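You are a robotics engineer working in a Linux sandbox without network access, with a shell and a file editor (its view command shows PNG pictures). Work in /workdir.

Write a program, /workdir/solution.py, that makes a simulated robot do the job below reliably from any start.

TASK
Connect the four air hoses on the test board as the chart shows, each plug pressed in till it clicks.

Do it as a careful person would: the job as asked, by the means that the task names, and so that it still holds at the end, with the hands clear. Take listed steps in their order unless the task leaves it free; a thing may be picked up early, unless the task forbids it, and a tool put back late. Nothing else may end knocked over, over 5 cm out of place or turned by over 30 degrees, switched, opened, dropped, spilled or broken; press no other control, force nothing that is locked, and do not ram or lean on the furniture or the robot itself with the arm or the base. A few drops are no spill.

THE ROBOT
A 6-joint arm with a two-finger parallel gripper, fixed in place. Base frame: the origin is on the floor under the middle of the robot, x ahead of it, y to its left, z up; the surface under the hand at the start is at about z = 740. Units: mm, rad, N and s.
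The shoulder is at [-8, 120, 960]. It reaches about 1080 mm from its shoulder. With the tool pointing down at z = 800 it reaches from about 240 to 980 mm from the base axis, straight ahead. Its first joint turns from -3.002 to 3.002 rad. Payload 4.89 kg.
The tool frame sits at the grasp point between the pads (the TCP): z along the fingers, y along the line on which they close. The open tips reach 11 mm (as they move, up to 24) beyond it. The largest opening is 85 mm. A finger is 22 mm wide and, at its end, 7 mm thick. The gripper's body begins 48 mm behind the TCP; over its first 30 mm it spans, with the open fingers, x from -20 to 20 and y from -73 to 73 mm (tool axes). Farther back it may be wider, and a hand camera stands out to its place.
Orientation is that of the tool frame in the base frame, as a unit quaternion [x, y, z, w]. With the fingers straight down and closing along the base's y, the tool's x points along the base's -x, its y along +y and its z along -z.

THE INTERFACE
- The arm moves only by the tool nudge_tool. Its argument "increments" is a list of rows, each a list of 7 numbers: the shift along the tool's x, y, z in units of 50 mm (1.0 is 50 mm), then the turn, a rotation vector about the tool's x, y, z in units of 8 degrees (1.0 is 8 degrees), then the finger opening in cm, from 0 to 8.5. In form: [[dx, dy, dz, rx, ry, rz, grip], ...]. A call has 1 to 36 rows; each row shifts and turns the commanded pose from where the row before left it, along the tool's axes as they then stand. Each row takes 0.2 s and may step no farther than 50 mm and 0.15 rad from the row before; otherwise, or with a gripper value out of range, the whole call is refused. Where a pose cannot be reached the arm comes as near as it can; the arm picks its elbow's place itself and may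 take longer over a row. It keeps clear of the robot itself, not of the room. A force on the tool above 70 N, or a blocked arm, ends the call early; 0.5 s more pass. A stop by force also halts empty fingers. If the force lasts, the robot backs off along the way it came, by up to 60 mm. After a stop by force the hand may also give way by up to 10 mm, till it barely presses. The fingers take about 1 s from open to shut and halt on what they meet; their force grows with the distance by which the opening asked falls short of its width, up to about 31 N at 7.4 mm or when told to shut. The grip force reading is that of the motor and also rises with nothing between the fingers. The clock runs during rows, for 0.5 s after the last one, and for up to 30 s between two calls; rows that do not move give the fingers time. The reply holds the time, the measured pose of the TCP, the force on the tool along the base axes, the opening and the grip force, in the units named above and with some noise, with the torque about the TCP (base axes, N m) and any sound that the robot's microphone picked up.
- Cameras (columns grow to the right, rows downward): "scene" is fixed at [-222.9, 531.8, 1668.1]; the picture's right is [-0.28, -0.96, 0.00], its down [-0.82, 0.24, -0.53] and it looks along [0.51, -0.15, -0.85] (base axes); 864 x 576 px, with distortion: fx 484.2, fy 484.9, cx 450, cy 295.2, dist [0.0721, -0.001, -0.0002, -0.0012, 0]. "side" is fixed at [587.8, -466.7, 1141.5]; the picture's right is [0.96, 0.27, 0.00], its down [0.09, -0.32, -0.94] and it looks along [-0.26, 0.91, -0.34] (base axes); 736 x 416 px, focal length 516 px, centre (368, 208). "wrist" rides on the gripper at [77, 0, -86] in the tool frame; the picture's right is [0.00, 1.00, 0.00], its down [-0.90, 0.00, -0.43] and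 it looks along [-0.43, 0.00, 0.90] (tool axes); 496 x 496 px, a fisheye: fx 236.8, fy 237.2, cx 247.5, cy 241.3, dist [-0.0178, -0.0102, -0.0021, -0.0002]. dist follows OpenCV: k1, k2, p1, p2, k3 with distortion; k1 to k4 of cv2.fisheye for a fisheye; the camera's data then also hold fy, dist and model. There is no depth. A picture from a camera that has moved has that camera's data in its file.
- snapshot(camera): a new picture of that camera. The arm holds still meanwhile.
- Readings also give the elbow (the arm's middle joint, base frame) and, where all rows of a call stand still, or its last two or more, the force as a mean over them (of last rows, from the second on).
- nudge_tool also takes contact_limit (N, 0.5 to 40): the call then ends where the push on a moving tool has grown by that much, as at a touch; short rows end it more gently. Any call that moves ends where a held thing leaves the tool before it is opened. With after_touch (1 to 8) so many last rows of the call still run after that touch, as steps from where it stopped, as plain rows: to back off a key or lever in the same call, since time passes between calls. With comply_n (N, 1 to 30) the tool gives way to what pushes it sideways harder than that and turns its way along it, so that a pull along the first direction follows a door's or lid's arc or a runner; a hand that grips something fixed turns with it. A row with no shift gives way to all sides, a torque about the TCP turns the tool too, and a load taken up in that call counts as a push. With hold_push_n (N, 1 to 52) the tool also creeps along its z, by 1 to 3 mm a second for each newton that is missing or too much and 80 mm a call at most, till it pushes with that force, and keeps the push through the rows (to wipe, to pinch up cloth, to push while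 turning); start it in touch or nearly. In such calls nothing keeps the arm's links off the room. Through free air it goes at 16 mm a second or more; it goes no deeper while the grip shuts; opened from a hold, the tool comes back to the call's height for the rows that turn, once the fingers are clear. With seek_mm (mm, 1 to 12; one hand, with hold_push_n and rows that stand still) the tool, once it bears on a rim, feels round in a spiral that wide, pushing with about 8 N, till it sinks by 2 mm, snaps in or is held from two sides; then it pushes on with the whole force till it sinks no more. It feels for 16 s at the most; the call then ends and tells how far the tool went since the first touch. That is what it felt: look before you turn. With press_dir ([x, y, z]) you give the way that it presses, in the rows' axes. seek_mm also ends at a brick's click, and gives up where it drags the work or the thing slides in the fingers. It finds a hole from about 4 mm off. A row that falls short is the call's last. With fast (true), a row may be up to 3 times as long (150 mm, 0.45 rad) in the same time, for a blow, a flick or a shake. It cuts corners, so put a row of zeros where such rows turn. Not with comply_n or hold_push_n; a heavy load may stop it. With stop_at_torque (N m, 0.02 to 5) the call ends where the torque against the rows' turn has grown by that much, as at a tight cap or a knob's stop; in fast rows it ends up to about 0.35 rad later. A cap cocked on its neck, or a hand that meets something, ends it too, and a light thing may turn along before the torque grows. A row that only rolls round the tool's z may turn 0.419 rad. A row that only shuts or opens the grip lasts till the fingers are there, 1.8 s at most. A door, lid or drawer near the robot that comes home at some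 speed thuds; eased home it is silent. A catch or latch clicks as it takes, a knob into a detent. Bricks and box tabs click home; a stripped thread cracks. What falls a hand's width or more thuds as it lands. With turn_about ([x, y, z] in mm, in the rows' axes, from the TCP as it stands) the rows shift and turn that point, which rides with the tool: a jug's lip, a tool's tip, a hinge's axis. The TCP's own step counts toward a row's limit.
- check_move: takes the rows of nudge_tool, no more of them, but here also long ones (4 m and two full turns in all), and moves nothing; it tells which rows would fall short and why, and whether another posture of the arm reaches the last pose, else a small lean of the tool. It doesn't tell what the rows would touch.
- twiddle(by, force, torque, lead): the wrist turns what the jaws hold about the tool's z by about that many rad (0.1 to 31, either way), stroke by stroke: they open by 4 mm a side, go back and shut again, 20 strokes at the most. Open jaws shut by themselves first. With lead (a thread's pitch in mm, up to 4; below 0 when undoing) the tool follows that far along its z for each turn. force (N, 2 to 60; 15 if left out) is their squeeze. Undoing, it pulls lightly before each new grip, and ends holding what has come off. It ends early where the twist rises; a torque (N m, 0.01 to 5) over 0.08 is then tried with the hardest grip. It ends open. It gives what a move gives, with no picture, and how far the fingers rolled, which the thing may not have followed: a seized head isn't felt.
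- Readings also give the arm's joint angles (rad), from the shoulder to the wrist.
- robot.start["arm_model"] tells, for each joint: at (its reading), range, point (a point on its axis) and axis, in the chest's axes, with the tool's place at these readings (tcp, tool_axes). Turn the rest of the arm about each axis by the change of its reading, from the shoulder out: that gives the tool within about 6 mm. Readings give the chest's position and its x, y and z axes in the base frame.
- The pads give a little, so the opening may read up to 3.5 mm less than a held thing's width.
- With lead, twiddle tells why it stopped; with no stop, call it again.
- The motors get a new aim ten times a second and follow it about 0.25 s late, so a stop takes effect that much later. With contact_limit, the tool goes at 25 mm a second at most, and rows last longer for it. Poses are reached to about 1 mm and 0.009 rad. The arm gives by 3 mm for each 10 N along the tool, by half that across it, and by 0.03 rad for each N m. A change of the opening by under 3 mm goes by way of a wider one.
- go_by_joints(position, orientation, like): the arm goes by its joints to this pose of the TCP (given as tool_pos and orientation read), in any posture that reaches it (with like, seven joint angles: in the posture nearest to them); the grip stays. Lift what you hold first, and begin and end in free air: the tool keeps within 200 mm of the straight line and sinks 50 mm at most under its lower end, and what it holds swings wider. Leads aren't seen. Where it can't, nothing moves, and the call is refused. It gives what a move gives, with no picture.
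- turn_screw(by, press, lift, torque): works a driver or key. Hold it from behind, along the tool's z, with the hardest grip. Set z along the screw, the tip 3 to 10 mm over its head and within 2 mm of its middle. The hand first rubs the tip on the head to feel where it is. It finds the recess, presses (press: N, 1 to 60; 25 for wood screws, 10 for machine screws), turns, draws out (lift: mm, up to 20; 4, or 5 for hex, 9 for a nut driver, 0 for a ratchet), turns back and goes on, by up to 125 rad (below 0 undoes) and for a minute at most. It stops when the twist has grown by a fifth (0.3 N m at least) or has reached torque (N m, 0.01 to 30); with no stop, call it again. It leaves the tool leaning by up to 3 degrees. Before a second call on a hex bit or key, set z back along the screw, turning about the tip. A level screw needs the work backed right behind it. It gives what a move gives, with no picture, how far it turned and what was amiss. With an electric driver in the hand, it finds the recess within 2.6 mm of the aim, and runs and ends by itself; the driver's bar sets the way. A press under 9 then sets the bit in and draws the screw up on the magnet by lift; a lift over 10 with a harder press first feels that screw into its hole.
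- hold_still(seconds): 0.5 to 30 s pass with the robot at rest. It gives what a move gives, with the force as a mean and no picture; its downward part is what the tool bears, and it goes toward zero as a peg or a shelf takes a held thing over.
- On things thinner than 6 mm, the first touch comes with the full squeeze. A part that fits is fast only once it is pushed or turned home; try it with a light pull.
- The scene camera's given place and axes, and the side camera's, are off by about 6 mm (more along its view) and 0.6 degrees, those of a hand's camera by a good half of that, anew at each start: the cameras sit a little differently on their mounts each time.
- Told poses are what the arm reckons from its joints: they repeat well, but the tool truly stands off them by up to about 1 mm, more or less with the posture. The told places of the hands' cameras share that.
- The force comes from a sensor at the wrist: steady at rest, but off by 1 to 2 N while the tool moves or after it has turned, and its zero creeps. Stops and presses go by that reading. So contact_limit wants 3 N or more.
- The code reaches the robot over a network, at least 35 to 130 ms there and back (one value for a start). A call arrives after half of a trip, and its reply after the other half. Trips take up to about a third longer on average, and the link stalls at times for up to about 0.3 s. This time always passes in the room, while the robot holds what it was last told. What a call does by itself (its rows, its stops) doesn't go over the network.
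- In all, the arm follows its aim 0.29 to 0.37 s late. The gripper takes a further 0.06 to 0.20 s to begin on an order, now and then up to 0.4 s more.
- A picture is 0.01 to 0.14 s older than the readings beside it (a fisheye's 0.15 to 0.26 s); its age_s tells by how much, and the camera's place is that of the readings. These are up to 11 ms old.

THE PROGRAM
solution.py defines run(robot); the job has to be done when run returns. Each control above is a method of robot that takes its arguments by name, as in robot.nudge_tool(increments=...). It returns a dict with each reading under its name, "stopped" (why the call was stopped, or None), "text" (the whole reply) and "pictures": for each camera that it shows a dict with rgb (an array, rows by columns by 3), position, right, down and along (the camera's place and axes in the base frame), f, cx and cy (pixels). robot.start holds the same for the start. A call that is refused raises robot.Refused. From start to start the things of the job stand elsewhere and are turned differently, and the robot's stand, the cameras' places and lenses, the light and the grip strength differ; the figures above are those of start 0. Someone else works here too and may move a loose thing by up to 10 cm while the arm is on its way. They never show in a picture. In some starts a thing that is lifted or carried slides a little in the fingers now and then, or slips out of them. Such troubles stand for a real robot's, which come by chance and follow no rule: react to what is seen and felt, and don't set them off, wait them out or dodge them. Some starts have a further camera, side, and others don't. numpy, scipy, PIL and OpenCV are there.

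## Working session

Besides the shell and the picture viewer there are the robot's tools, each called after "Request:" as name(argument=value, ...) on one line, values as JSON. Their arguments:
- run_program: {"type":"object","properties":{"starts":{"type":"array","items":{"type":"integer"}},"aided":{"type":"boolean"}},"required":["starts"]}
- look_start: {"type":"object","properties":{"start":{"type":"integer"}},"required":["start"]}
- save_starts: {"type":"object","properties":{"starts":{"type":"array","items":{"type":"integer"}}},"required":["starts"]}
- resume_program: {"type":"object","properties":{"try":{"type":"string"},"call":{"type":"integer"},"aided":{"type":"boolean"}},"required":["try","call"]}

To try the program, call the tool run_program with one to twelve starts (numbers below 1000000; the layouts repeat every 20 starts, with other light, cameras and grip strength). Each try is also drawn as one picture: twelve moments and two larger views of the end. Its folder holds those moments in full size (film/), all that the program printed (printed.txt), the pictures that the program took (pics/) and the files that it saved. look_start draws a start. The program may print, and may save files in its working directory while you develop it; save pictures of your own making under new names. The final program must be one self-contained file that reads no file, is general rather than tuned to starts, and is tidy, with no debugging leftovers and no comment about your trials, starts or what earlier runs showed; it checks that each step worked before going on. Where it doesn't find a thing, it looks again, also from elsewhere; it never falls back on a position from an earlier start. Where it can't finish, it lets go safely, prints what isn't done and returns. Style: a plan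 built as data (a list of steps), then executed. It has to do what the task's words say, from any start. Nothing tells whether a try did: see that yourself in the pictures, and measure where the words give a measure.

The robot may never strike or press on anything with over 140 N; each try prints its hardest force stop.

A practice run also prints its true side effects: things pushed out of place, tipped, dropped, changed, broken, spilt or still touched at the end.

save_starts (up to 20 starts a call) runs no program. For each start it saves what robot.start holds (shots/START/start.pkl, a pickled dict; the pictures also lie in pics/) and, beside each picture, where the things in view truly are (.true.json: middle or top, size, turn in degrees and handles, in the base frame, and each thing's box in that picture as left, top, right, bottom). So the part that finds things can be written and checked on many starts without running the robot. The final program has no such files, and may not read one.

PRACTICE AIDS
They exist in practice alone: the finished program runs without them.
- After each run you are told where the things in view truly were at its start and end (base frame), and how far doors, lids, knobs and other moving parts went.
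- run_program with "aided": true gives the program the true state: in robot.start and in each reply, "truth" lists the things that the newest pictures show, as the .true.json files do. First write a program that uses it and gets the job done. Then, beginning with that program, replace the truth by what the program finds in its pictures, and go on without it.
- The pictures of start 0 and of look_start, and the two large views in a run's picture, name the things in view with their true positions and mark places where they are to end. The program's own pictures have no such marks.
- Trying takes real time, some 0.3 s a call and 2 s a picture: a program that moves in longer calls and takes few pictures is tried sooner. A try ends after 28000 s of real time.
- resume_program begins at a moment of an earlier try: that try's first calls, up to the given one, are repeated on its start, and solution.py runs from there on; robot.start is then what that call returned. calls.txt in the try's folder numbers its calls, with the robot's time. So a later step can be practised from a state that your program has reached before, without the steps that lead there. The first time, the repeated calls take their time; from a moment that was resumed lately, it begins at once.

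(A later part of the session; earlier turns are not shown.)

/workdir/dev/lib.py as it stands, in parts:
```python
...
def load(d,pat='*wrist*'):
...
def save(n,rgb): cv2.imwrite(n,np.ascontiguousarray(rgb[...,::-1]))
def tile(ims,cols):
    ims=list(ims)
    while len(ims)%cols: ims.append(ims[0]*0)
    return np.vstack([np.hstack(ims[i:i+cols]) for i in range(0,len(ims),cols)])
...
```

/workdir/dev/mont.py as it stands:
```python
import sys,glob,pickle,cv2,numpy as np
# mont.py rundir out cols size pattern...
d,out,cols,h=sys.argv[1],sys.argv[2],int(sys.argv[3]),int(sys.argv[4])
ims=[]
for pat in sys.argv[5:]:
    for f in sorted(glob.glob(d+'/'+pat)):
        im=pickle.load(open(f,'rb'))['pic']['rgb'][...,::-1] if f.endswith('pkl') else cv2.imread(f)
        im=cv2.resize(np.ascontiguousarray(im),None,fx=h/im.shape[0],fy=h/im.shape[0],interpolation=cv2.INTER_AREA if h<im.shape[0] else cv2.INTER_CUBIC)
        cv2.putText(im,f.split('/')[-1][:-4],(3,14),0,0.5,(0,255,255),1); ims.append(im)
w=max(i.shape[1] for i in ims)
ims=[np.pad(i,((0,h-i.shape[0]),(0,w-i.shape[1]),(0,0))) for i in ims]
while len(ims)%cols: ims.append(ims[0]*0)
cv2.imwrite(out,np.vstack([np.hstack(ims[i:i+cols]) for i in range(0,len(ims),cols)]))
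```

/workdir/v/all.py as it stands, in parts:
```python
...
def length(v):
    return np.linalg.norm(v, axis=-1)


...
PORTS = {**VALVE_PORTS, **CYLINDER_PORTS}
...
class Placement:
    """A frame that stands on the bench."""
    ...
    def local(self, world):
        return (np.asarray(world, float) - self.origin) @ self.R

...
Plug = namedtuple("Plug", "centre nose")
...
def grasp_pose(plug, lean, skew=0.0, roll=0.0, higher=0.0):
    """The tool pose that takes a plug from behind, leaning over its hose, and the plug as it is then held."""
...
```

Request:
run_program(starts=[0,12,1,5], aided=true)

```text
start 0: the program crashed; ended at 472 s after 243 calls; force stops 0; side effects: al blue plug0 is still touched; picture: runs/009_start0/film.png
truly, at the start (base frame, mm): blue air hose middle [681.0, 184.0, 743.0]; blue plug middle [571.0, 129.0, 747.0], turned -49.0 degrees; blue plug middle [610.0, 83.0, 747.0], turned -49.0 degrees; yellow air hose middle [109.0, 581.0, 743.0]; yellow plug middle [22.0, 494.0, 747.0], turned -31.0 degrees; yellow plug middle [73.0, 463.0, 747.0], turned -31.0 degrees; red air hose middle [3.0, 692.0, 743.0]; red plug middle [-59.0, 585.0, 747.0], turned -16.0 degrees; red plug middle [-1.0, 569.0, 747.0], turned -16.0 degrees; green air hose middle [527.0, 168.0, 743.0]; green plug middle [422.0, 104.0, 747.0], turned -45.0 degrees; green plug middle [464.0, 62.0, 747.0], turned -45.0 degrees; hose chart middle [541.0, 622.0, 873.0], turned -53.0 degrees
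truly, at the end (base frame, mm): blue air hose middle [291.0, 591.0, 805.0]; blue plug middle [374.0, 501.0, 817.0], turned 101.0 degrees; blue plug middle [345.0, 752.0, 747.0], turned 146.0 degrees; yellow air hose middle [252.0, 486.0, 817.0]; yellow plug middle [304.0, 375.0, 804.0], turned -35.0 degrees; yellow plug middle [305.0, 574.0, 806.0], turned 98.0 degrees; red air hose middle [448.0, 285.0, 827.0]; red plug middle [347.0, 332.0, 803.0], turned -178.0 degrees; red plug middle [546.0, 334.0, 806.0], turned -168.0 degrees; green air hose middle [475.0, 319.0, 811.0]; green plug middle [479.0, 401.0, 803.0], turned -165.0 degrees; green plug middle [389.0, 290.0, 808.0], turned 70.0 degrees; hose chart middle [541.0, 622.0, 873.0], turned -53.0 degrees
0.2]
  in False [-0.2  1.  14.4] [-1.6  2.   3.3]
   [200] t=390.1 nudge_tool stopped in row 3: it sank and bears again, or is held from two sides;  snap [331.7, 340.9, 823.7] [2.3, 0.0, -0.7]
  seek clock: 390.1
tool_pos: [331.7, 340.9, 823.7]
orientation: [0.251, 0.925, -0.075, 0.275]
contact_force: [2.3, 0.0, -0.7]
mean force: [-0.42, -0.9, 8.4]
wrist_torque: [-0.04, 0.07, -0.04]
opening: 16.0
gripper_force: 30.9
joint angles: [0.892, 0.321, 0.0, 2.335, 2.754, 2.143, 1.393]
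elbow: [138.9, 109.1, 1363.0]
joints allow a turn about the tool's z of: [1.571, -4.363]
the tool went since the first [-1.1  0.7  0.8]
  pull [-0.8  0.5  1. ] [-1.1  2.7 -2.3]
== blue PUSH IN t 401.1
  found [(array([392.4,  13.7,  11. ]), -94), (array([333. ,  17.1,  10.3]), -95)] [([333.0, 15.0, 7.0], -5.0, 90), ([393.0, 10.0, 7.0], -4.0, 90)]
  near 1.0 [332.5  17.8   7.5] pitch 0.5
  cost 0.0 0.0 lean 50 skew 0 open 34.0 h -155
  at True [ 0.2 -0.1 -0.7]
  opening 16.0
  hover [-0.  -0.1 19. ] 16.0 [([-72.0, 143.0, 82.0], 118.0, 10), ([-267.0, 296.0, 7.0], 191.0, 90)] (-75, 142)
   [230] t=452.7 nudge_tool stopped in row 2: the force on the tool changed by as much as was aske None [389.3, 500.8, 834.7] [-0.2, -0.6, 0.6]
  in False [-0.  -0.2 12.6] [-0.6 -0.6 -7.3]
  seek clock: 470.2
tool_pos: [391.3, 495.6, 832.8]
orientation: [0.927, -0.155, -0.338, -0.055]
contact_force: [3.4, 0.8, 6.3]
mean force: [-0.49, 0.05, 7.15]
wrist_torque: [0.04, 0.0, -0.01]
opening: 13.9
gripper_force: 31.2
joint angles: [0.543, 0.611, 0.0, 1.627, 1.742, 1.058, -2.398]
elbow: [265.1, 132.0, 1308.0]
joints allow a turn about the tool's z of: [5.411, -0.524]
the tool went since the firs [ 2.  -5.4 10.7]
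   [233] t=471.6 nudge_tool stopped in row 1: the force on the tool changed by as much as was aske None [390.2, 495.5, 831.5] [0.8, -0.7, -0.3]
  push [ 0.9 -5.5  9.4] [ 0.4 -0.7 -8.2]    
Traceback (most recent call last):
  File "solution.py", line 985, in run
    connect(c,a,b,lay); connect(c,b,a,None)
    ~~~~~~~^^^^^^^^^^^
  File "solution.py", line 980, in connect
    if 'snap' not in arm.heard: snap('fail',('wrist','scene','side')); raise Trouble('no click')
                                                                       ^^^^^^^^^^^^^^^^^^^^^^^^^
<run_path>.Trouble: no click

start 12: the program crashed; ended at 268 s after 136 calls; force stops 0; side effects: al yellow plug0 is still touched; picture: runs/009_start12/film.png
truly, at the start (base frame, mm): blue air hose middle [737.0, 216.0, 743.0]; blue plug middle [642.0, 136.0, 747.0], turned -36.0 degrees; blue plug middle [691.0, 101.0, 747.0], turned -36.0 degrees; yellow air hose middle [257.0, 654.0, 743.0]; yellow plug middle [148.0, 597.0, 747.0], turned -48.0 degrees; yellow plug middle [188.0, 552.0, 747.0], turned -48.0 degrees; red air hose middle [114.0, 643.0, 743.0]; red plug middle [18.0, 566.0, 747.0], turned -37.0 degrees; red plug middle [66.0, 530.0, 747.0], turned -37.0 degrees; green air hose middle [569.0, 196.0, 743.0]; green plug middle [450.0, 159.0, 747.0], turned -35.0 degrees; green plug middle [499.0, 125.0, 747.0], turned -35.0 degrees
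truly, at the end (base frame, mm): blue air hose middle [737.0, 216.0, 743.0]; blue plug middle [642.0, 136.0, 747.0], turned -36.0 degrees; blue plug middle [691.0, 101.0, 747.0], turned -36.0 degrees; yellow air hose middle [314.0, 492.0, 860.0]; yellow plug middle [378.0, 383.0, 815.0], turned -19.0 degrees; yellow plug middle [376.0, 574.0, 805.0], turned 79.0 degrees; red air hose middle [117.0, 638.0, 743.0]; red plug middle [18.0, 566.0, 747.0], turned -37.0 degrees; red plug middle [63.0, 527.0, 747.0], turned -38.0 degrees; green air hose middle [493.0, 337.0, 896.0]; green plug middle [460.0, 290.0, 803.0], turned -159.0 degrees; green plug middle [550.0, 401.0, 805.0], turned -169.0 degrees; hose chart middle [539.0, 646.0, 873.0], turned -47.0 degrees
  snap
  pull [0.3 1.2 0.2] [-0.2  5.4 -6.5]
== yellow PUSH OUT t 150.1
  found [(array([-287.8,   -4.9,   12.8]), -91), (array([-346.5,   -1.8,   13. ]), -97)] [([-348.0, -4.0, 7.0], -3.0, 90), ([-288.0, -8.0, 7.0], -3.0, 90)]
  near 1.0 [-287.4   -4.2    7.9] pitch 0.6
  cost 0.1 0.0 lean 50 skew 0 open 34.0 h -145
  at True [-0.  -0.3  0.7]
  opening 16.0
  hover [-0.4 -0.6 18.7] 16.0 [([-356.0, -5.0, 7.0], -21.0, 90), ([-170.0, 141.0, 81.0], 124.0, 0)] (-170, 142)
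  in True [-0.1 -0.2  7.3] [-1.8  0.5  4.5]
   [100] t=196.9 nudge_tool  snap [395.2, 571.3, 819.2] [-3.3, -3.2, 24.1]
  push [ 0.6 -0.1 -2.9] [-4.4 -2.5 25.1]   snap
  pull [-0.3  0.1 -0.3] [-0.1  0.2 -8.2]
== yellow B t 203.2
  found [(array([-354.7,   -2.9,   15.3]), -111)] [([-356.0, -5.0, 7.0], -21.0, 90), ([-170.0, 141.0, 65.0], 124.0, 1)]
  near 1.0 [-355.2   -2.1    7.9] pitch 0.4
  cost 0.4 0.0 lean 50 skew 0 open 34.0 h 145
   [116] t=232.5 nudge_tool stopped in row 2: the force on the tool changed by as much as was aske None [159.3, 610.6, 767.3] [-0.9, -1.2, 2.1]
  at False [0.1 0.2 2.9]
  opening 16.4
  hover [ 0.   0.  18.5] 16.4 [([-32.0, 2.0, 81.0], -5.0, 4), ([-170.0, 141.0, 65.0], 124.0, 1)] (-30, 0)
   [126] t=248.7 nudge_tool stopped in row 2: the force on the tool changed by as much as was aske None [378.9, 357.8, 835.3] [1.4, 0.0, 1.2]
  in False [ 0.2  0.3 13.2] [0.1 0.9 2.5]
  seek clock: 266.1
tool_pos: [381.2, 363.0, 832.1]
orientation: [0.723, -0.599, -0.268, -0.219]
contact_force: [-3.3, 0.1, 7.4]
mean force: [0.37, -0.38, 7.61]
wrist_torque: [0.23, 0.21, 0.09]
opening: 14.0
gripper_force: 37.0
joint angles: [0.201, 0.278, 0.0, 2.416, 2.7, 0.864, -1.553]
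elbow: [173.0, 30.0, 1368.9]
joints allow a turn about the tool's z of: [4.538, -1.396]
the tool went since the first  [ 2.5  5.5 10. ]
  push [ 3.2  4.8 -4.5] [-7.7 -0.5 30.2]    
Traceback (most recent call last):
  File "solution.py", line 985, in run
    connect(c,a,b,lay); connect(c,b,a,None)
                        ~~~~~~~^^^^^^^^^^^^
  File "solution.py", line 980, in connect
    if 'snap' not in arm.heard: snap('fail',('wrist','scene','side')); raise Trouble('no click')
                                                                       ^^^^^^^^^^^^^^^^^^^^^^^^^
<run_path>.Trouble: no click

start 1: the program crashed; ended at 113 s after 57 calls; force stops 0; side effects: none; picture: runs/009_start1/film.png
truly, at the start (base frame, mm): blue air hose middle [587.0, 73.0, 743.0]; blue plug middle [518.0, -30.0, 747.0], turned -19.0 degrees; blue plug middle [575.0, -50.0, 747.0], turned -19.0 degrees; yellow air hose middle [152.0, 452.0, 743.0]; yellow plug middle [42.0, 395.0, 747.0], turned -48.0 degrees; yellow plug middle [82.0, 350.0, 747.0], turned -48.0 degrees; red air hose middle [89.0, 672.0, 743.0]; red plug middle [6.0, 581.0, 747.0], turned -28.0 degrees; red plug middle [59.0, 553.0, 747.0], turned -28.0 degrees; green air hose middle [488.0, 164.0, 750.0]; green plug middle [414.0, 67.0, 747.0], turned -22.0 degrees; green plug middle [470.0, 44.0, 747.0], turned -22.0 degrees; coil carton middle [-120.0, 771.0, 755.0], turned -50.0 degrees; seal tin middle [-194.0, 711.0, 750.0], turned -35.0 degrees; marked housing middle [-60.0, 845.0, 756.0], turned 39.0 degrees
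truly, at the end (base frame, mm): blue air hose middle [587.0, 73.0, 743.0]; blue plug middle [518.0, -30.0, 747.0], turned -19.0 degrees; blue plug middle [575.0, -50.0, 747.0], turned -19.0 degrees; yellow air hose middle [152.0, 452.0, 743.0]; yellow plug middle [42.0, 395.0, 747.0], turned -48.0 degrees; yellow plug middle [82.0, 350.0, 747.0], turned -48.0 degrees; red air hose middle [89.0, 672.0, 743.0]; red plug middle [6.0, 581.0, 747.0], turned -28.0 degrees; red plug middle [59.0, 553.0, 747.0], turned -28.0 degrees; green air hose middle [495.0, 226.0, 790.0]; green plug middle [479.0, 330.0, 805.0], turned 178.0 degrees; green plug middle [354.0, 158.0, 749.0], turned -63.0 degrees; valve body middle [831.0, -102.0, 752.0], turned -48.0 degrees; seal plate middle [738.0, -207.0, 756.0], turned -45.0 degrees
[10, 9, 8, 11, 4, 11, 9, 6] [325.1 283.1 739.4  -0.8] robot [  13.  -387.7  220.4]
red [array([-436.4,  -12.8,    7.7]), array([-379.4,    4.8,    7.4])]
green [array([214.7, -87.3,   6.5]), array([270.2, -64.3,   6.6])]
blue [array([357.2, -82.1,   6.7]), array([411.3, -56.4,   6.8])]
yellow [array([-278.6, -118.3,    5.8]), array([-218.8, -121.7,    5.9])]
== green CLAMP OPEN t 32.1
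  found [(array([214.8, -87.8,   9.5]), -68), (array([269.6, -64.3,   8.9]), -67)] [([216.0, -90.0, 8.0], 23.0, 90), ([272.0, -67.0, 8.0], 23.0, 90)]
  near 1.0 [214.8 -87.4   7.2] pitch -0.8
  cost 0.0 0.0 lean 50 skew 0 open 34.0 h -35
  at True [-0.1 -0.3  0.1]
  opening 16.1
  hover [ 0.3 -0.4 19.2] 16.1 [([75.0, 143.0, 84.0], 225.0, 4), ([110.0, -68.0, 9.0], -11.0, 82)] (75, 142)
   [46] t=94.1 nudge_tool stopped in row 2: the force on the tool changed by as much as was aske None [475.7, 347.4, 833.3] [0.2, -0.3, 1.2]
  in False [ 0.3 -0.6 11.4] [ 1.9 -3.4  4.1]
   [48] t=100.2 nudge_tool stopped in row 3: it sank and bears again, or is held from two sides;  snap [475.8, 348.0, 819.4] [0.6, 0.6, 1.7]
  seek clock: 100.2
tool_pos: [475.8, 348.0, 819.4]
orientation: [0.596, 0.708, -0.248, 0.286]
contact_force: [0.6, 0.6, 1.7]
mean force: [-0.25, 0.28, 8.72]
wrist_torque: [-0.11, 0.03, -0.04]
opening: 15.6
gripper_force: 34.7
joint angles: [0.716, 0.637, 0.0, 1.67, 1.827, 2.208, 2.276]
elbow: [246.0, 171.0, 1302.0]
joints allow a turn about the tool's z of: [0.698, -5.236]
the tool went since the first  [ 0.4 -0.  -2.5]
  pull [ 0.2 -0.3  0.1] [ 2.8 -1.7 -7.5]
== green D t 106.5
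  found [(array([106.7, -65.7,   4.5]), -119)] [([76.0, 142.0, 66.0], 223.0, 1), ([109.0, -68.0, 10.0], -18.0, 83)]
Traceback (most recent call last):
  File "solution.py", line 985, in run
    connect(c,a,b,lay); connect(c,b,a,None)
                        ~~~~~~~^^^^^^^^^^^^
  File "solution.py", line 943, in connect
    _,g,h,plug=min((o for p in room.loose[c] for o in options(p)[:1]),key=lambda o:o[0]+length(o[3].centre-P)/200)
               ~~~^^^^^^^^^^^^^^^^^^^^^^^^^^^^^^^^^^^^^^^^^^^^^^^^^^^^^^^^^^^^^^^^^^^^^^^^^^^^^^^^^^^^^^^^^^^^^^^^
ValueError: min() iterable argument is empty

start 5: the program crashed; ended at 172 s after 93 calls; force stops 0; side effects: none; picture: runs/009_start5/film.png
truly, at the start (base frame, mm): blue air hose middle [713.0, 68.0, 743.0]; blue plug middle [617.0, -10.0, 747.0], turned -36.0 degrees; blue plug middle [665.0, -46.0, 747.0], turned -37.0 degrees; yellow air hose middle [257.0, 590.0, 745.0]; yellow plug middle [179.0, 496.0, 747.0], turned -24.0 degrees; yellow plug middle [233.0, 466.0, 747.0], turned -28.0 degrees; red air hose middle [219.0, 610.0, 743.0]; red plug middle [100.0, 586.0, 747.0], turned -65.0 degrees; red plug middle [121.0, 532.0, 747.0], turned -58.0 degrees; green air hose middle [731.0, 133.0, 744.0]; green plug middle [600.0, 117.0, 747.0], turned -72.0 degrees; green plug middle [640.0, 60.0, 747.0], turned -69.0 degrees
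truly, at the end (base frame, mm): blue air hose middle [713.0, 68.0, 743.0]; blue plug middle [617.0, -10.0, 747.0], turned -36.0 degrees; blue plug middle [665.0, -46.0, 747.0], turned -37.0 degrees; yellow air hose middle [257.0, 590.0, 745.0]; yellow plug middle [179.0, 496.0, 747.0], turned -24.0 degrees; yellow plug middle [233.0, 466.0, 747.0], turned -28.0 degrees; red air hose middle [219.0, 610.0, 743.0]; red plug middle [100.0, 586.0, 747.0], turned -65.0 degrees; red plug middle [121.0, 532.0, 747.0], turned -58.0 degrees; green air hose middle [545.0, 244.0, 814.0]; green plug middle [550.0, 330.0, 805.0], turned -169.0 degrees; green plug middle [460.0, 219.0, 805.0], turned 60.0 degrees; hose chart middle [591.0, 620.0, 873.0], turned -39.0 degrees; coil carton middle [-49.0, 771.0, 755.0], turned -50.0 degrees
5.1,    6.9]), array([-422.2,    7.8,    7.2])]
green [array([331.3,  17.4,   7.3]), array([262.5,  29.7,   7.1])]
blue [array([362.9, -48.2,   8.4]), array([421.2, -39.7,   8.4])]
yellow [array([-304.8,   -0.6,    6.7]), array([-245.4,   16.9,    7. ])]
== green CLAMP OPEN t 29.2
  found [(array([330.6,  17. ,  11.4]), -115), (array([262.9,  29.3,   9.5]), -118)] [([261.0, 28.0, 8.0], -27.0, 90), ([330.0, 16.0, 8.0], -24.0, 90)]
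  near 1.0 [262.4  29.6   7.6] pitch 0.4
  cost 0.0 0.0 lean 50 skew 0 open 34.0 h -35
  at True [-0.5 -0.6  0.6]
  opening 16.0
  hover [-0.4  0.2 19.8] 16.0 [([74.0, 143.0, 85.0], -125.0, 1), ([100.0, -168.0, 8.0], -12.0, 90)] (75, 142)
  in True [ 0.2 -0.   8.6] [-0.2  1.5  3.7]
   [47] t=88.0 nudge_tool  snap [546.4, 347.6, 820.1] [-0.6, -3.5, 23.6]
  push [ 0.3  0.2 -1.6] [-1.6 -1.9 24.7]   snap
  pull [ 0.2 -0.4  1.1] [ 1.5  2.6 -8.8]
== green D t 94.6
  found [(array([  98.6, -167.6,    4.1]), -105)] [([75.0, 143.0, 66.0], -124.0, 1), ([100.0, -168.0, 8.0], -12.0, 90)]
  near 1.0 [ 100.8 -166.2    7.8] pitch 0.2
  cost 0.8 0.0 lean 40 skew 0 open 34.0 h 135
  at True [-0.  -0.   0.4]
  opening 16.0
  hover [ 0.2 -0.4 18.7] 16.0 [([75.0, 143.0, 66.0], -124.0, 1), ([91.0, -0.0, 83.0], 105.0, 1)] (90, 0)
  in True [ 0.3 -0.1  6.9] [-0.4  0.7  4.8]
   [77] t=144.5 nudge_tool stopped in row 1: the force on the tool changed by as much as was aske snap [459.8, 199.3, 815.9] [0.7, 1.1, 1.1]
  push [ 0.4 -0.1 -4.2] [0.3 0.6 2.4]   snap
  pull [ 0.1  0.2 -1. ] [ 3.8  1.1 -9.1]
== yellow PUSH OUT t 155.4
  found [(array([-303.6,   -1.3,   17.2]), -70), (array([-246.2,   15.8,   17.3]), -73)] [([-304.0, -3.0, 8.0], 21.0, 90), ([-245.0, 14.0, 8.0], 17.0, 90)]
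  near 1.0 [-245.3   17.2    7.3] pitch 0.0
Traceback (most recent call last):
  File "solution.py", line 985, in run
    connect(c,a,b,lay); connect(c,b,a,None)
    ~~~~~~~^^^^^^^^^^^
  File "solution.py", line 953, in connect
    print('  cost',round(cost,1),round(g.cost,1),'lean',round(np.degrees(np.arcsin(g.held.nose[2]))),'skew',round(np.degrees(np.arcsin(g.pose.R[:,1]@plug.nose))),'open',g.opening,'h',round(np.degrees(bearing(h@board.R))))
                         ^^^^
UnboundLocalError: cannot access local variable 'cost' where it is not associated with a value
```

```bash
cd /workdir && cat runs/009_start0/printed.txt | grep -v "^[a-z_ ]*: \|^joints\|\[[0-9]*\] t=" | cut -c1-170 | head -70; python dev/mont.py runs/009_start0 v/a.png 4 400 's*over*' 's*hover*' 's*rim*' 's*wrist_fail*'
```

```text
[12, 9, 10, 11, 4, 11, 9, 8] [325.  353.7 739.6  -0.8] robot [  63.  -437.5  220.3]
red [array([-384.5,  -76.4,    6.9]), array([-436.8, -105.7,    6.6])]
green [array([ 244.8, -105.7,    6.3]), array([ 304.8, -105.4,    6.4])]
blue [array([392.7,  12.7,   7. ]), array([332.9,  17.4,   6.7])]
yellow [array([-256.4,  -98.4,    6.4]), array([-314.6, -113. ,    6.6])]
== green CLAMP OPEN t 30.6
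  found [(array([ 304.7, -105.4,    9.6]), -89), (array([ 245. , -105.7,    7.8]), -90)] [([245.0, -108.0, 7.0], 0.0, 90), ([305.0, -108.0, 7.0], 0.0, 90)]
  near 1.0 [ 244.6 -105.7    7.7] pitch 0.6
  cost 0.0 0.0 lean 50 skew 0 open 34.0 h -45
  at True [-0.4 -0.2  0. ]
  opening 16.0
  hover [-0.   0.2 18.9] 15.6 [([75.0, 143.0, 83.0], -123.0, 2), ([262.0, -40.0, 7.0], 28.0, 90)] (75, 142)
  in True [ 0.1 -0.4  7.5] [-1.   2.2  7.8]
  push [ 0.3 -0.1 -2.4] [-2.2 -0.1 29.8]   snap
  pull [ 0.1 -0.8 -1.2] [ 1.8  4.  -6.3]
== green D t 89.9
  found [(array([260.5, -36.6,   5. ]), -61)] [([75.0, 142.0, 63.0], -120.0, 0), ([262.0, -40.0, 7.0], 28.0, 90)]
  near 1.0 [260.6 -37.6   7.7] pitch 0.2
  cost 0.3 0.0 lean 50 skew 0 open 34.0 h 145
  at True [-0.   0.7  0.3]
  opening 16.0
  hover [-0.  -0.3 19.1] 16.0 [([75.0, 142.0, 63.0], -120.0, 0), ([90.0, 0.0, 81.0], 115.0, 1)] (90, 0)
  in False [0.4 0.6 6.6] [-2.4  1.4 -3.8]
  push [ 0.5  0.2 -4.6] [-2.  -0.1 -3.9]   snap
  pull [0.2 0.9 1.5] [ -1.2  -0.5 -12.7]
== yellow PUSH OUT t 149.8
  found [(array([-314.2, -113. ,   13.3]), -76), (array([-257. ,  -99.2,   13.1]), -76)] [([-313.0, -115.0, 7.0], 14.0, 90), ([-255.0, -101.0, 7.0], 14.0, 90)]
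  near 1.0 [-256.2  -98.2    7.5] pitch 0.3
  cost 0.1 0.0 lean 50 skew 0 open 34.0 h -125
  at True [-0.  -0.2  0.3]
  opening 16.0
  hover [-0.1  0.2 18.7] 16.0 [([-310.0, -95.0, 7.0], -15.0, 90), ([-170.0, 143.0, 81.0], 144.0, 1)] (-170, 142)
  in True [-0.3  0.2  6.6] [-3.9  1.1 -3.6]
  push [ 0.4 -0.  -3.3] [-3.  -2.5 16.8]   snap
  pull [-0.2 -0.1  0.2] [ -0.4   0.2 -16.6]
== yellow B t 202.3
  found [(array([-308.7,  -93.3,   14.3]), -106)] [([-310.0, -95.0, 7.0], -15.0, 90), ([-170.0, 142.0, 66.0], 143.0, 1)]
  near 1.0 [-309.   -92.4    7.4] pitch 0.2
  cost 1.0 0.0 lean 50 skew 0 open 34.0 h 165
  at True [0.3 0.1 0.5]
  opening 16.0
  hover [-0.2 -0.  19. ] 16.0 [([-29.0, -1.0, 82.0], 10.0, 3), ([-170.0, 142.0, 66.0], 143.0, 1)] (-30, 0)
  in False [-0.5  0.3 12. ] [-0.7  2.  -8.9]
the tool went since the first [ 0.4 -0.  -1.8]
  pull [0.1 0.4 0.1] [  0.7   1.6 -18.5]
== red CLAMP SHUT t 267.5
  found [(array([-436.4, -106.3,    9.2]), -61), (array([-384.3,  -77.3,    9. ]), -61)] [([-435.0, -108.0, 7.0], 29.0, 90), ([-383.0, -79.0, 7.0], 29.0, 90)]
  near 1.0 [-384.2  -76.7    7.5] pitch 0.2
  cost 0.0 0.0 lean 50 skew 0 open 34.0 h -35
  at True [-0.2 -0.3  0.1]
  opening 16.0
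  hover [ 0.5 -0.1 18.7] 16.0 [([375.0, -30.0, 8.0], 47.0, 84), ([170.0, 142.0, 82.0], -122.0, 3)] (170, 142)
  in False [ 0.5 -0.6  7.8] [-1.9  3.4  4. ]
  push [ 0.4  0.2 -3.8] [-5.8  0.1 26.7]   snap
  pull [ 0.6 -0.7 -0.2] [-1.1  4.1 -6.5]
== red C t 333.4
  found [(array([377.4, -21. ,   9.3]), -25)] [([380.0, -22.0, 8.0], 57.0, 85), ([171.0, 142.0, 66.0], -123.0, 1)]
  near 1.0 [377.8 -20.8   9. ] pitch -5.4
  cost 5.0 3.3 lean 60 skew 16 open 34.0 h 15
  at True [0.3 0.6 0.5]
  opening 16.3
  hover [-0.2 -0.  18.7] 16.3 [([31.0, 0.0, 79.0], -134.0, 2), ([170.0, 142.0, 66.0], -123.0, 1)] (30, 0)
  in False [-0.2  1.  14.4] [-1.6  2.   3.3]
the tool went since the first [-1.1  0.7  0.8]
  pull [-0.8  0.5  1. ] [-1.1  2.7 -2.3]
== blue PUSH IN t 401.1
  found [(array([392.4,  13.7,  11. ]), -94), (array([333. ,  17.1,  10.3]), -95)] [([333.0, 15.0, 7.0], -5.0, 90), ([393.0, 10.0, 7.0], -4.0, 90)]
  near 1.0 [332.5  17.8   7.5] pitch 0.5
  cost 0.0 0.0 lean 50 skew 0 open 34.0 h -155
  at True [ 0.2 -0.1 -0.7]
```

View /workdir/v/a.png

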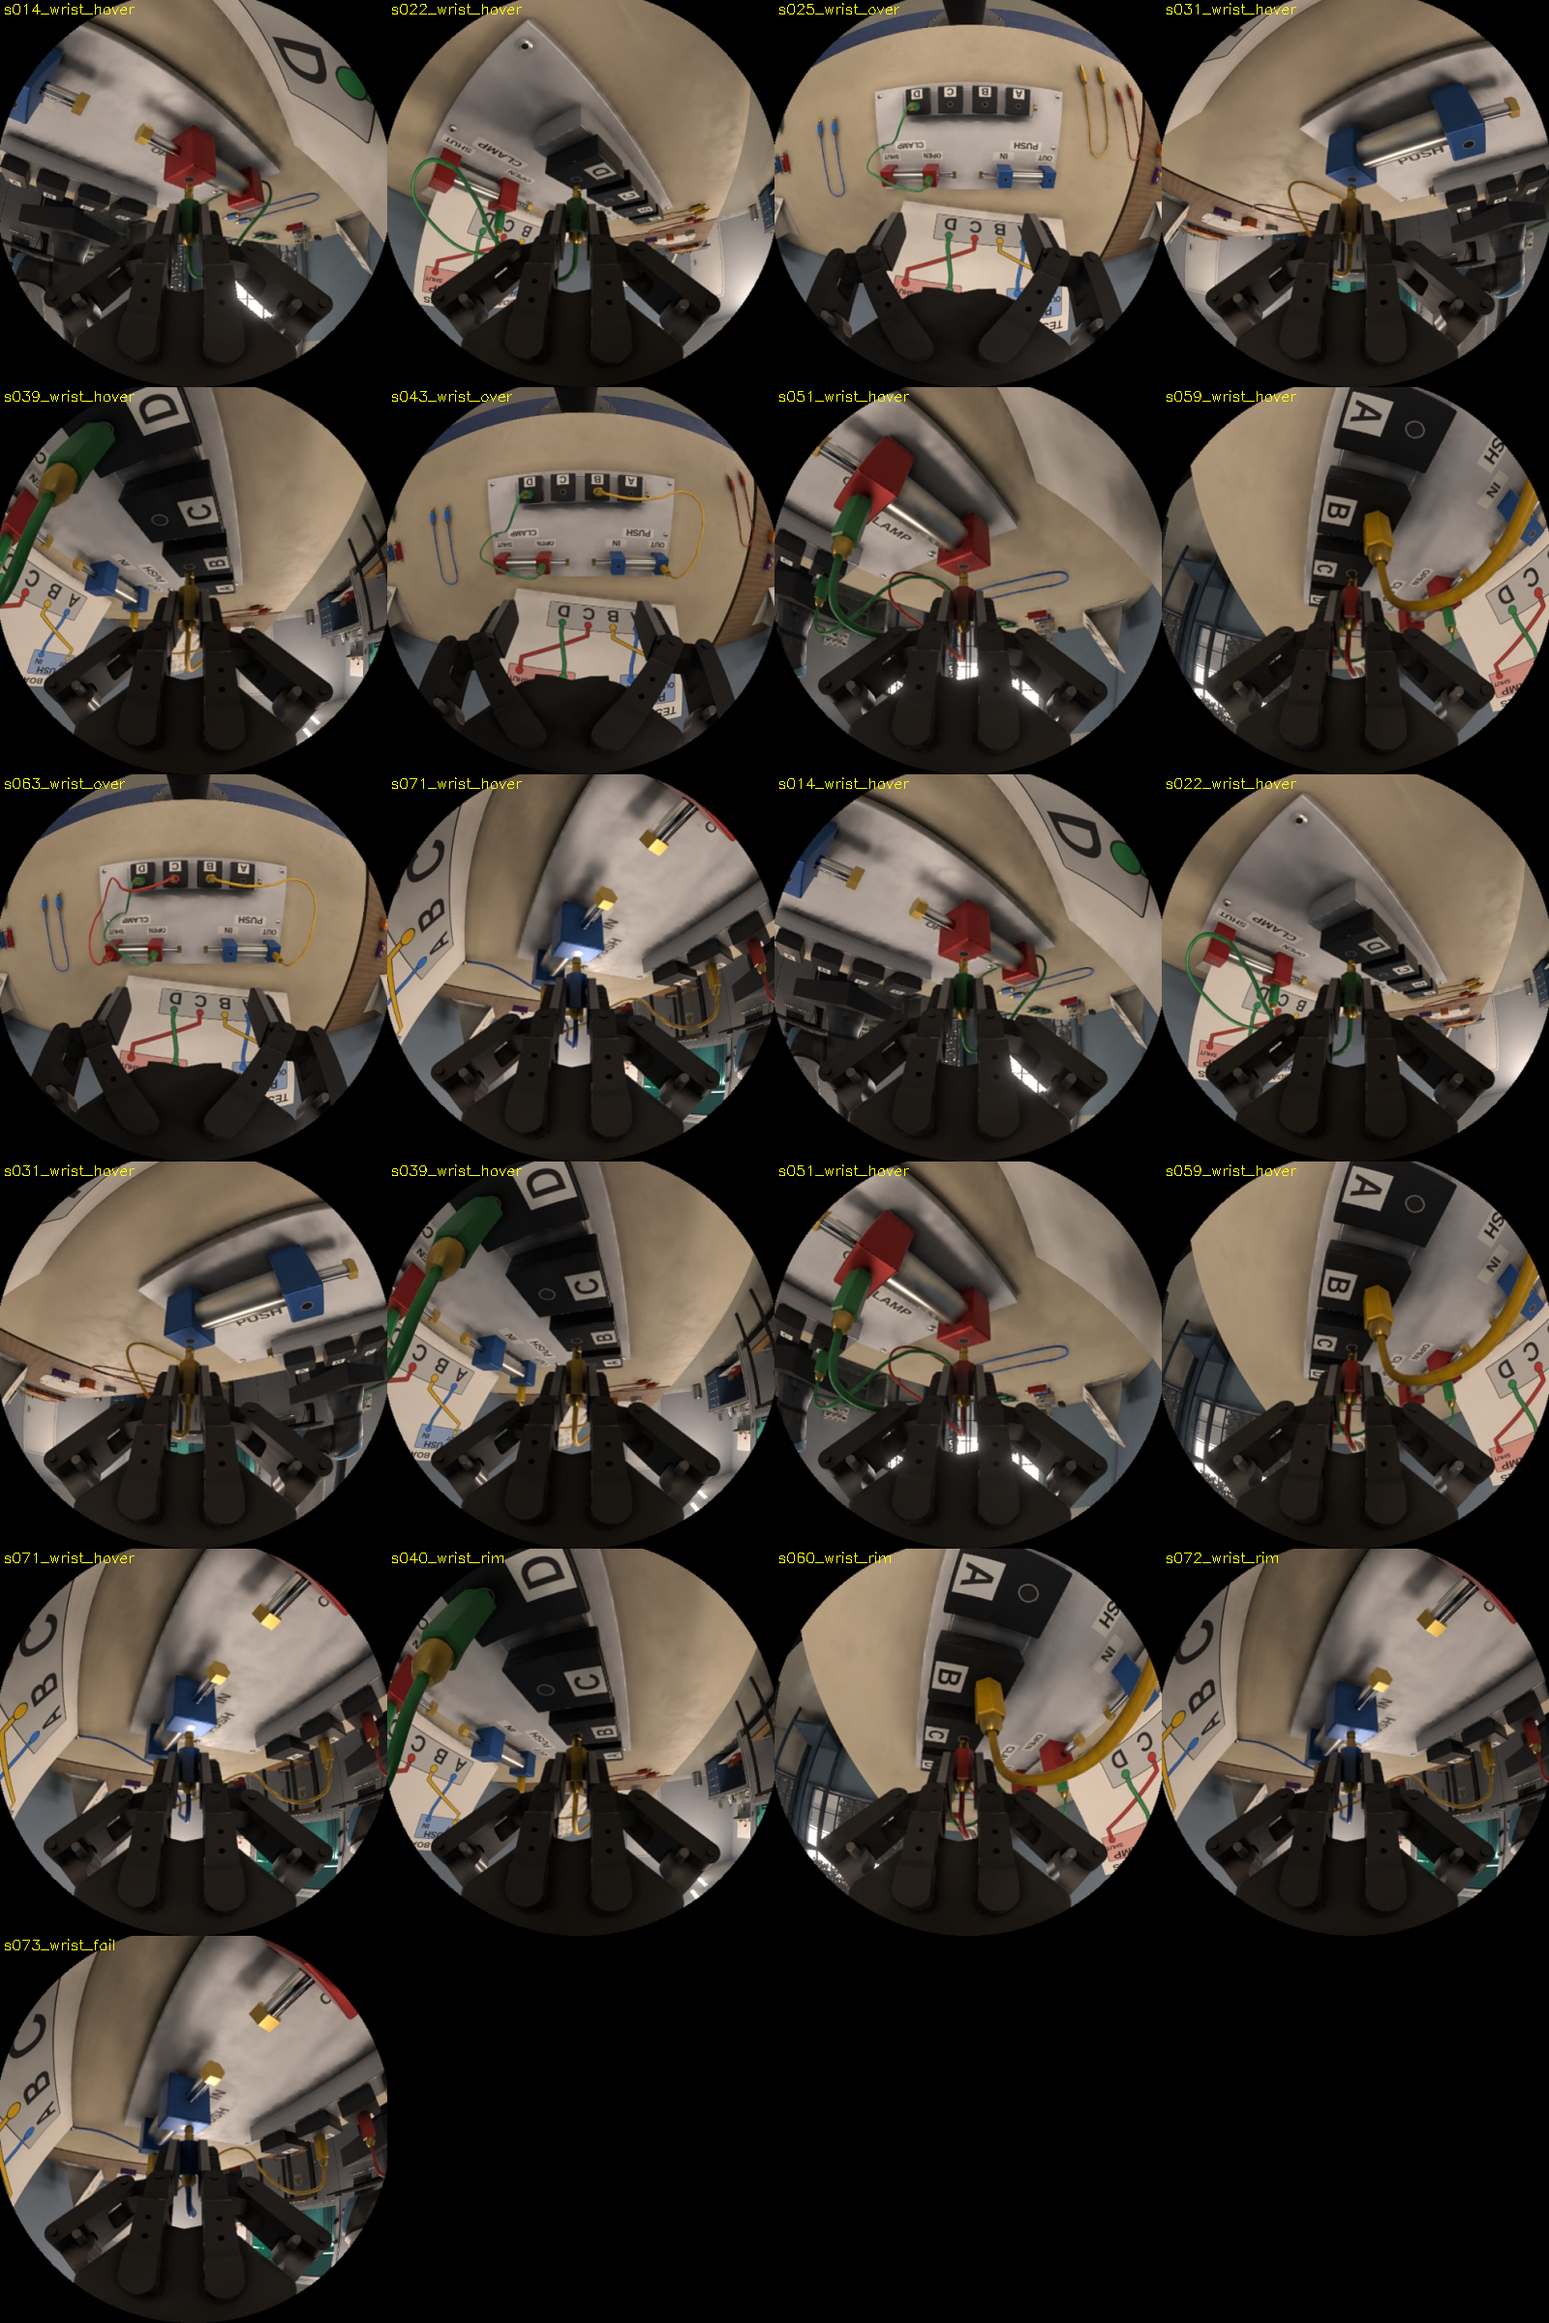

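```bash
cd /workdir && cat > dev/seat.py <<'E'
exec(open('dev/lib.py').read())
d=sys.argv[1]; b=Placement(*pickle.load(open(d+'/cal.pkl','rb'))[0]); last={}
for f in sorted(glob.glob(d+'/s*.pkl')):
    x=pickle.load(open(f,'rb')); s=''
    for t in x['truth'] or []:
        if 'plug' in t['name']:
            l=b.local(t['centre'])
            for p,uv in PORTS.items():
                if length(l[:2]-uv)<4 and l[2]<75 and last.get(p)!=t['centre'][2]: last[p]=t['centre'][2]; s+=' %s %d(t%d)'%(p[-4:],t['centre'][2],t['tilt'])
    if s: print(f.split('/')[-1][:-4],s,end=' ;')
print()
E
for s in 0 12 5; do python dev/seat.py runs/009_start$s; done; python dev/mont.py runs/009_start0 v/a.png 3 350 's*hang*' 's07*scene*' 's07*side*'; ls runs/009_start0/s*hang*
```

```text
s015_scene_done  OPEN 803(t0) ;s023_scene_done  D 808(t1) ;s032_scene_done   OUT 806(t1) ;s041_scene_done  B 804(t1) ;s052_scene_done  SHUT 806(t1) ;s061_scene_done  C 803(t1) ;
s015_scene_done  OPEN 805(t0) ;s023_scene_done  D 803(t1) ;s032_scene_done   OUT 805(t1) ;
s017_scene_done  OPEN 805(t1) ;s025_scene_done  D 805(t0) ;
runs/009_start0/s049_scene_hang.pkl
runs/009_start0/s050_scene_hang.pkl
runs/009_start0/s069_scene_hang.pkl
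runs/009_start0/s070_scene_hang.pkl
```

View /workdir/v/a.png

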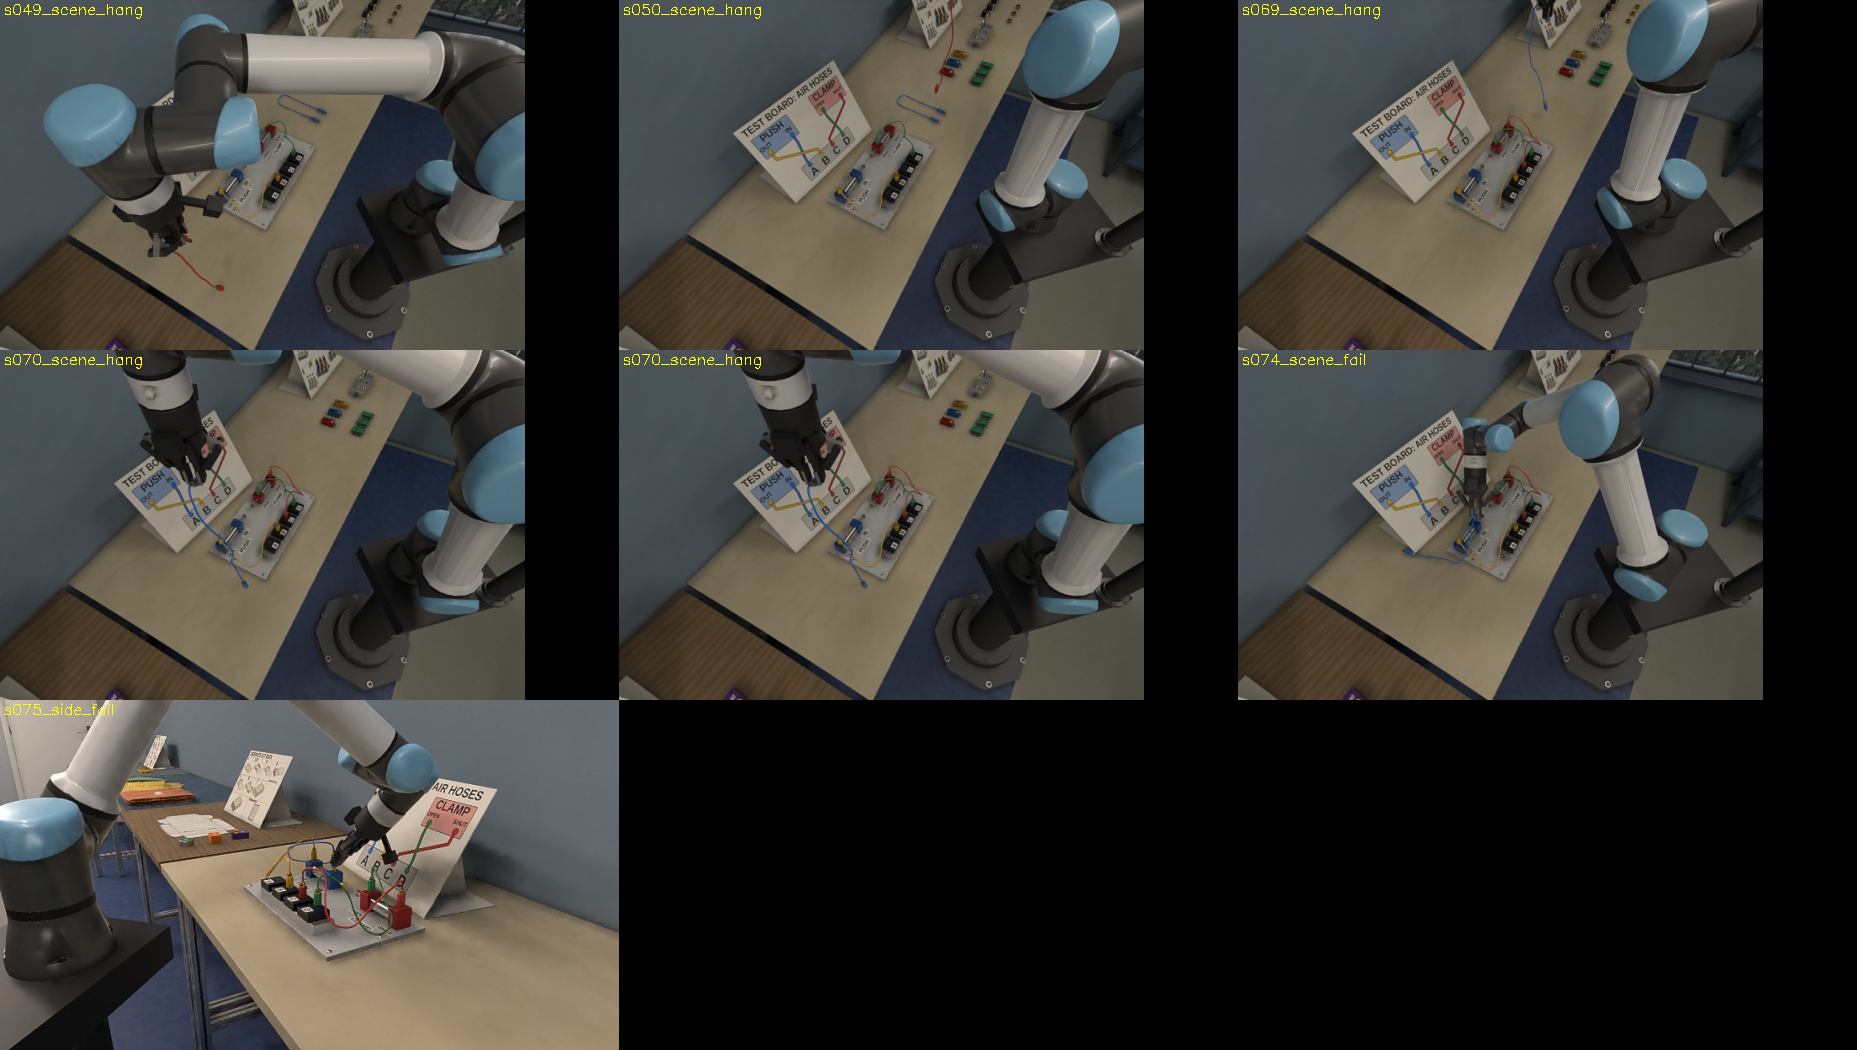

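```bash
cd /workdir && python dev/mont.py runs/009_start1 v/a.png 4 300 's*hang*' 's*scene_done*' 's*side_done*'; python dev/mont.py runs/009_start5 v/b.png 4 300 's*hang*' 's017*' 's018*'; python -c "
import cv2,numpy as np
a,b=cv2.imread('v/a.png'),cv2.imread('v/b.png'); w=min(a.shape[1],b.shape[1]); cv2.imwrite('v/a.png',np.vstack([a[:,:w],b[:,:w]]))"; sed -n 36,46p runs/009_start1/calls.txt | cut -c1-200; sed -n 220,228p runs/009_start0/calls.txt | cut -c1-200
```

```text
36 73.9 s nudge_tool
37 74.0 s snapshot
38 80.9 s nudge_tool
39 81.0 s snapshot
40 82.5 s nudge_tool
41 87.3 s nudge_tool
42 88.8 s nudge_tool
43 90.0 s nudge_tool
44 91.3 s nudge_tool
45 92.5 s nudge_tool
46 92.7 s snapshot
220 419.4 s snapshot
221 420.6 s check_move
222 425.8 s nudge_tool
223 427.0 s nudge_tool
224 427.1 s snapshot
225 428.5 s nudge_tool
226 430.1 s nudge_tool
227 430.2 s snapshot
228 431.7 s nudge_tool
```

View /workdir/v/a.png

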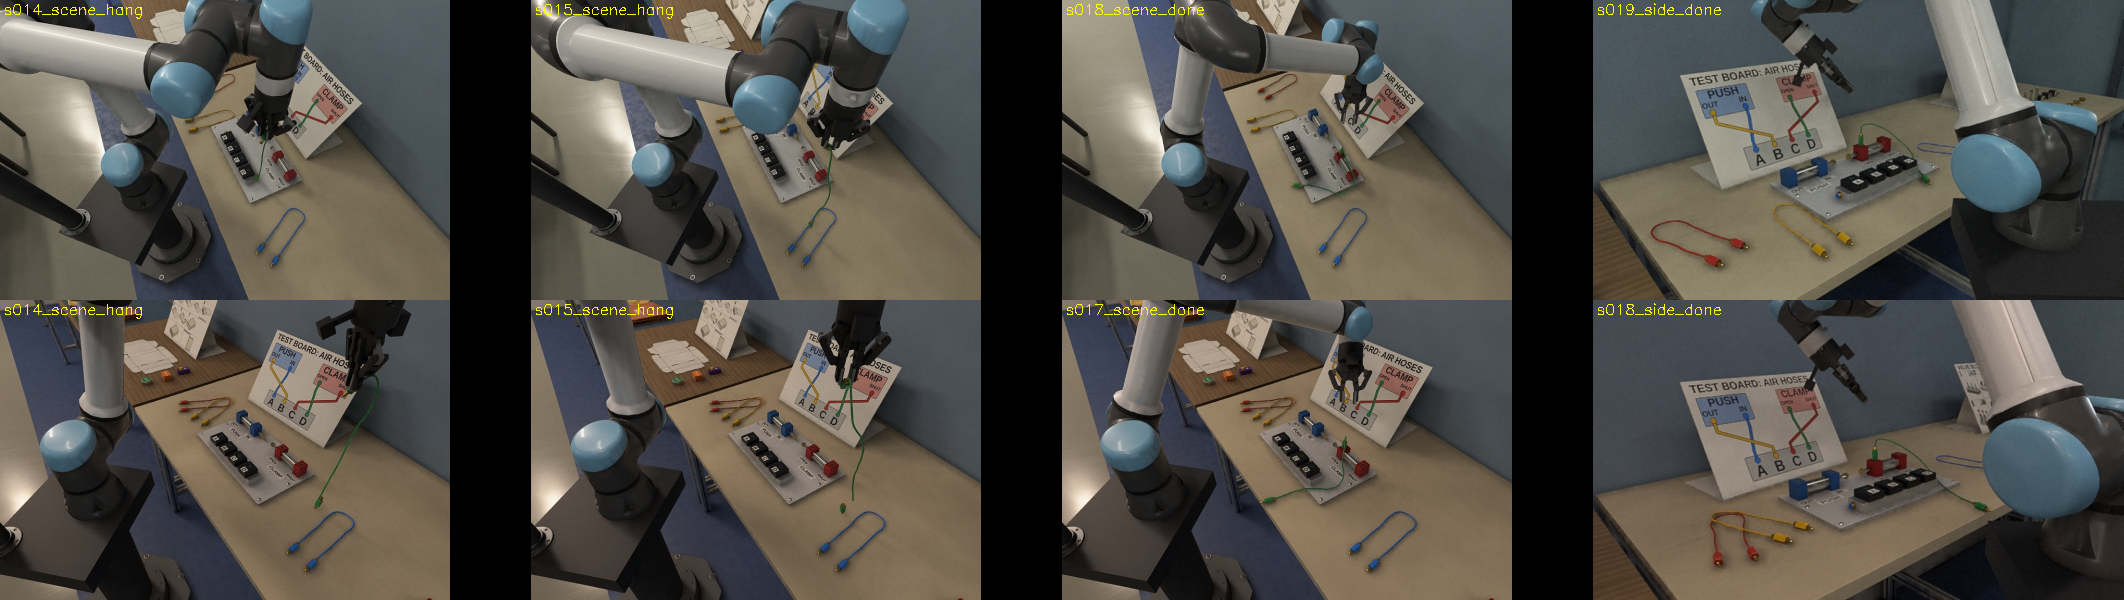

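```bash
cd /workdir && cat > v/t.py <<'E'
exec(open('dev/lib.py').read())
ims=[]
for d,names in (('009_start0',['s013','s014','s022','s031','s059','s068','s071','s073']),('009_start12',['shut','hover','fail'])):
    b,vs=load('runs/'+d)
    if d.endswith('12'): vs=[v for v in vs if any(n in v.name for n in names)][-4:]
    else: vs=[v for v in vs if any(n in v.name for n in names)]
    for v in vs:
        im=v.rgb[215:335,218:278].astype(float); im=np.clip(im*255/max(np.percentile(im,90),60),0,255).astype(np.uint8)
        im=cv2.resize(im,None,fx=4.4,fy=4.4,interpolation=cv2.INTER_CUBIC); cv2.putText(im,v.name.split('/')[-1][:-4].replace('_wrist',''),(3,14),0,0.5,(0,255,255),1); ims.append(im)
save('v/a.png',tile(ims,6))
held=grasp_pose(Plug(np.zeros(3),np.array([1.,0,0])),np.radians(50))[1]
for f in sorted(glob.glob('runs/009_start0/s0[67]*.pkl')):
    x=pickle.load(open(f,'rb'))
    for t in x['truth']:
        if t['name']=='blue plug' and length(t['centre']-x['p'])<60:
            l=(t['centre']-x['p'])@x['R']-held.centre-3*held.nose; n=x['R']@held.nose
            print(f[-22:],'ax %.1f dt %.1f y %.1f'%(l@held.nose,l@np.cross(held.nose,[0,1,0]),l[1]),'tilt',t['tilt'],'nominal %.0f'%np.degrees(np.arccos(abs(n[2]))),x['opening'])
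E
python v/t.py
```

```text
rt0/s067_wrist_pre.pkl ax -0.6 dt 11.5 y -0.4 tilt 90 nominal 90 34.0
t0/s068_wrist_shut.pkl ax -0.5 dt -0.9 y -0.3 tilt 90 nominal 90 16.0
t0/s069_scene_hang.pkl ax -0.2 dt -0.9 y -0.5 tilt 40 nominal 40 16.0
t0/s070_scene_hang.pkl ax 0.3 dt -2.1 y 0.4 tilt 50 nominal 40 16.0
0/s071_wrist_hover.pkl ax -0.4 dt -2.7 y 0.2 tilt 10 nominal 0 16.0
rt0/s072_wrist_rim.pkl ax 0.2 dt -2.7 y -0.2 tilt 10 nominal 0 16.0
t0/s073_wrist_fail.pkl ax -4.9 dt -0.9 y 0.1 tilt 2 nominal 0 13.9
t0/s074_scene_fail.pkl ax -4.9 dt -0.9 y 0.1 tilt 2 nominal 0 13.9
rt0/s075_side_fail.pkl ax -4.9 dt -0.9 y 0.1 tilt 2 nominal 0 13.9
```

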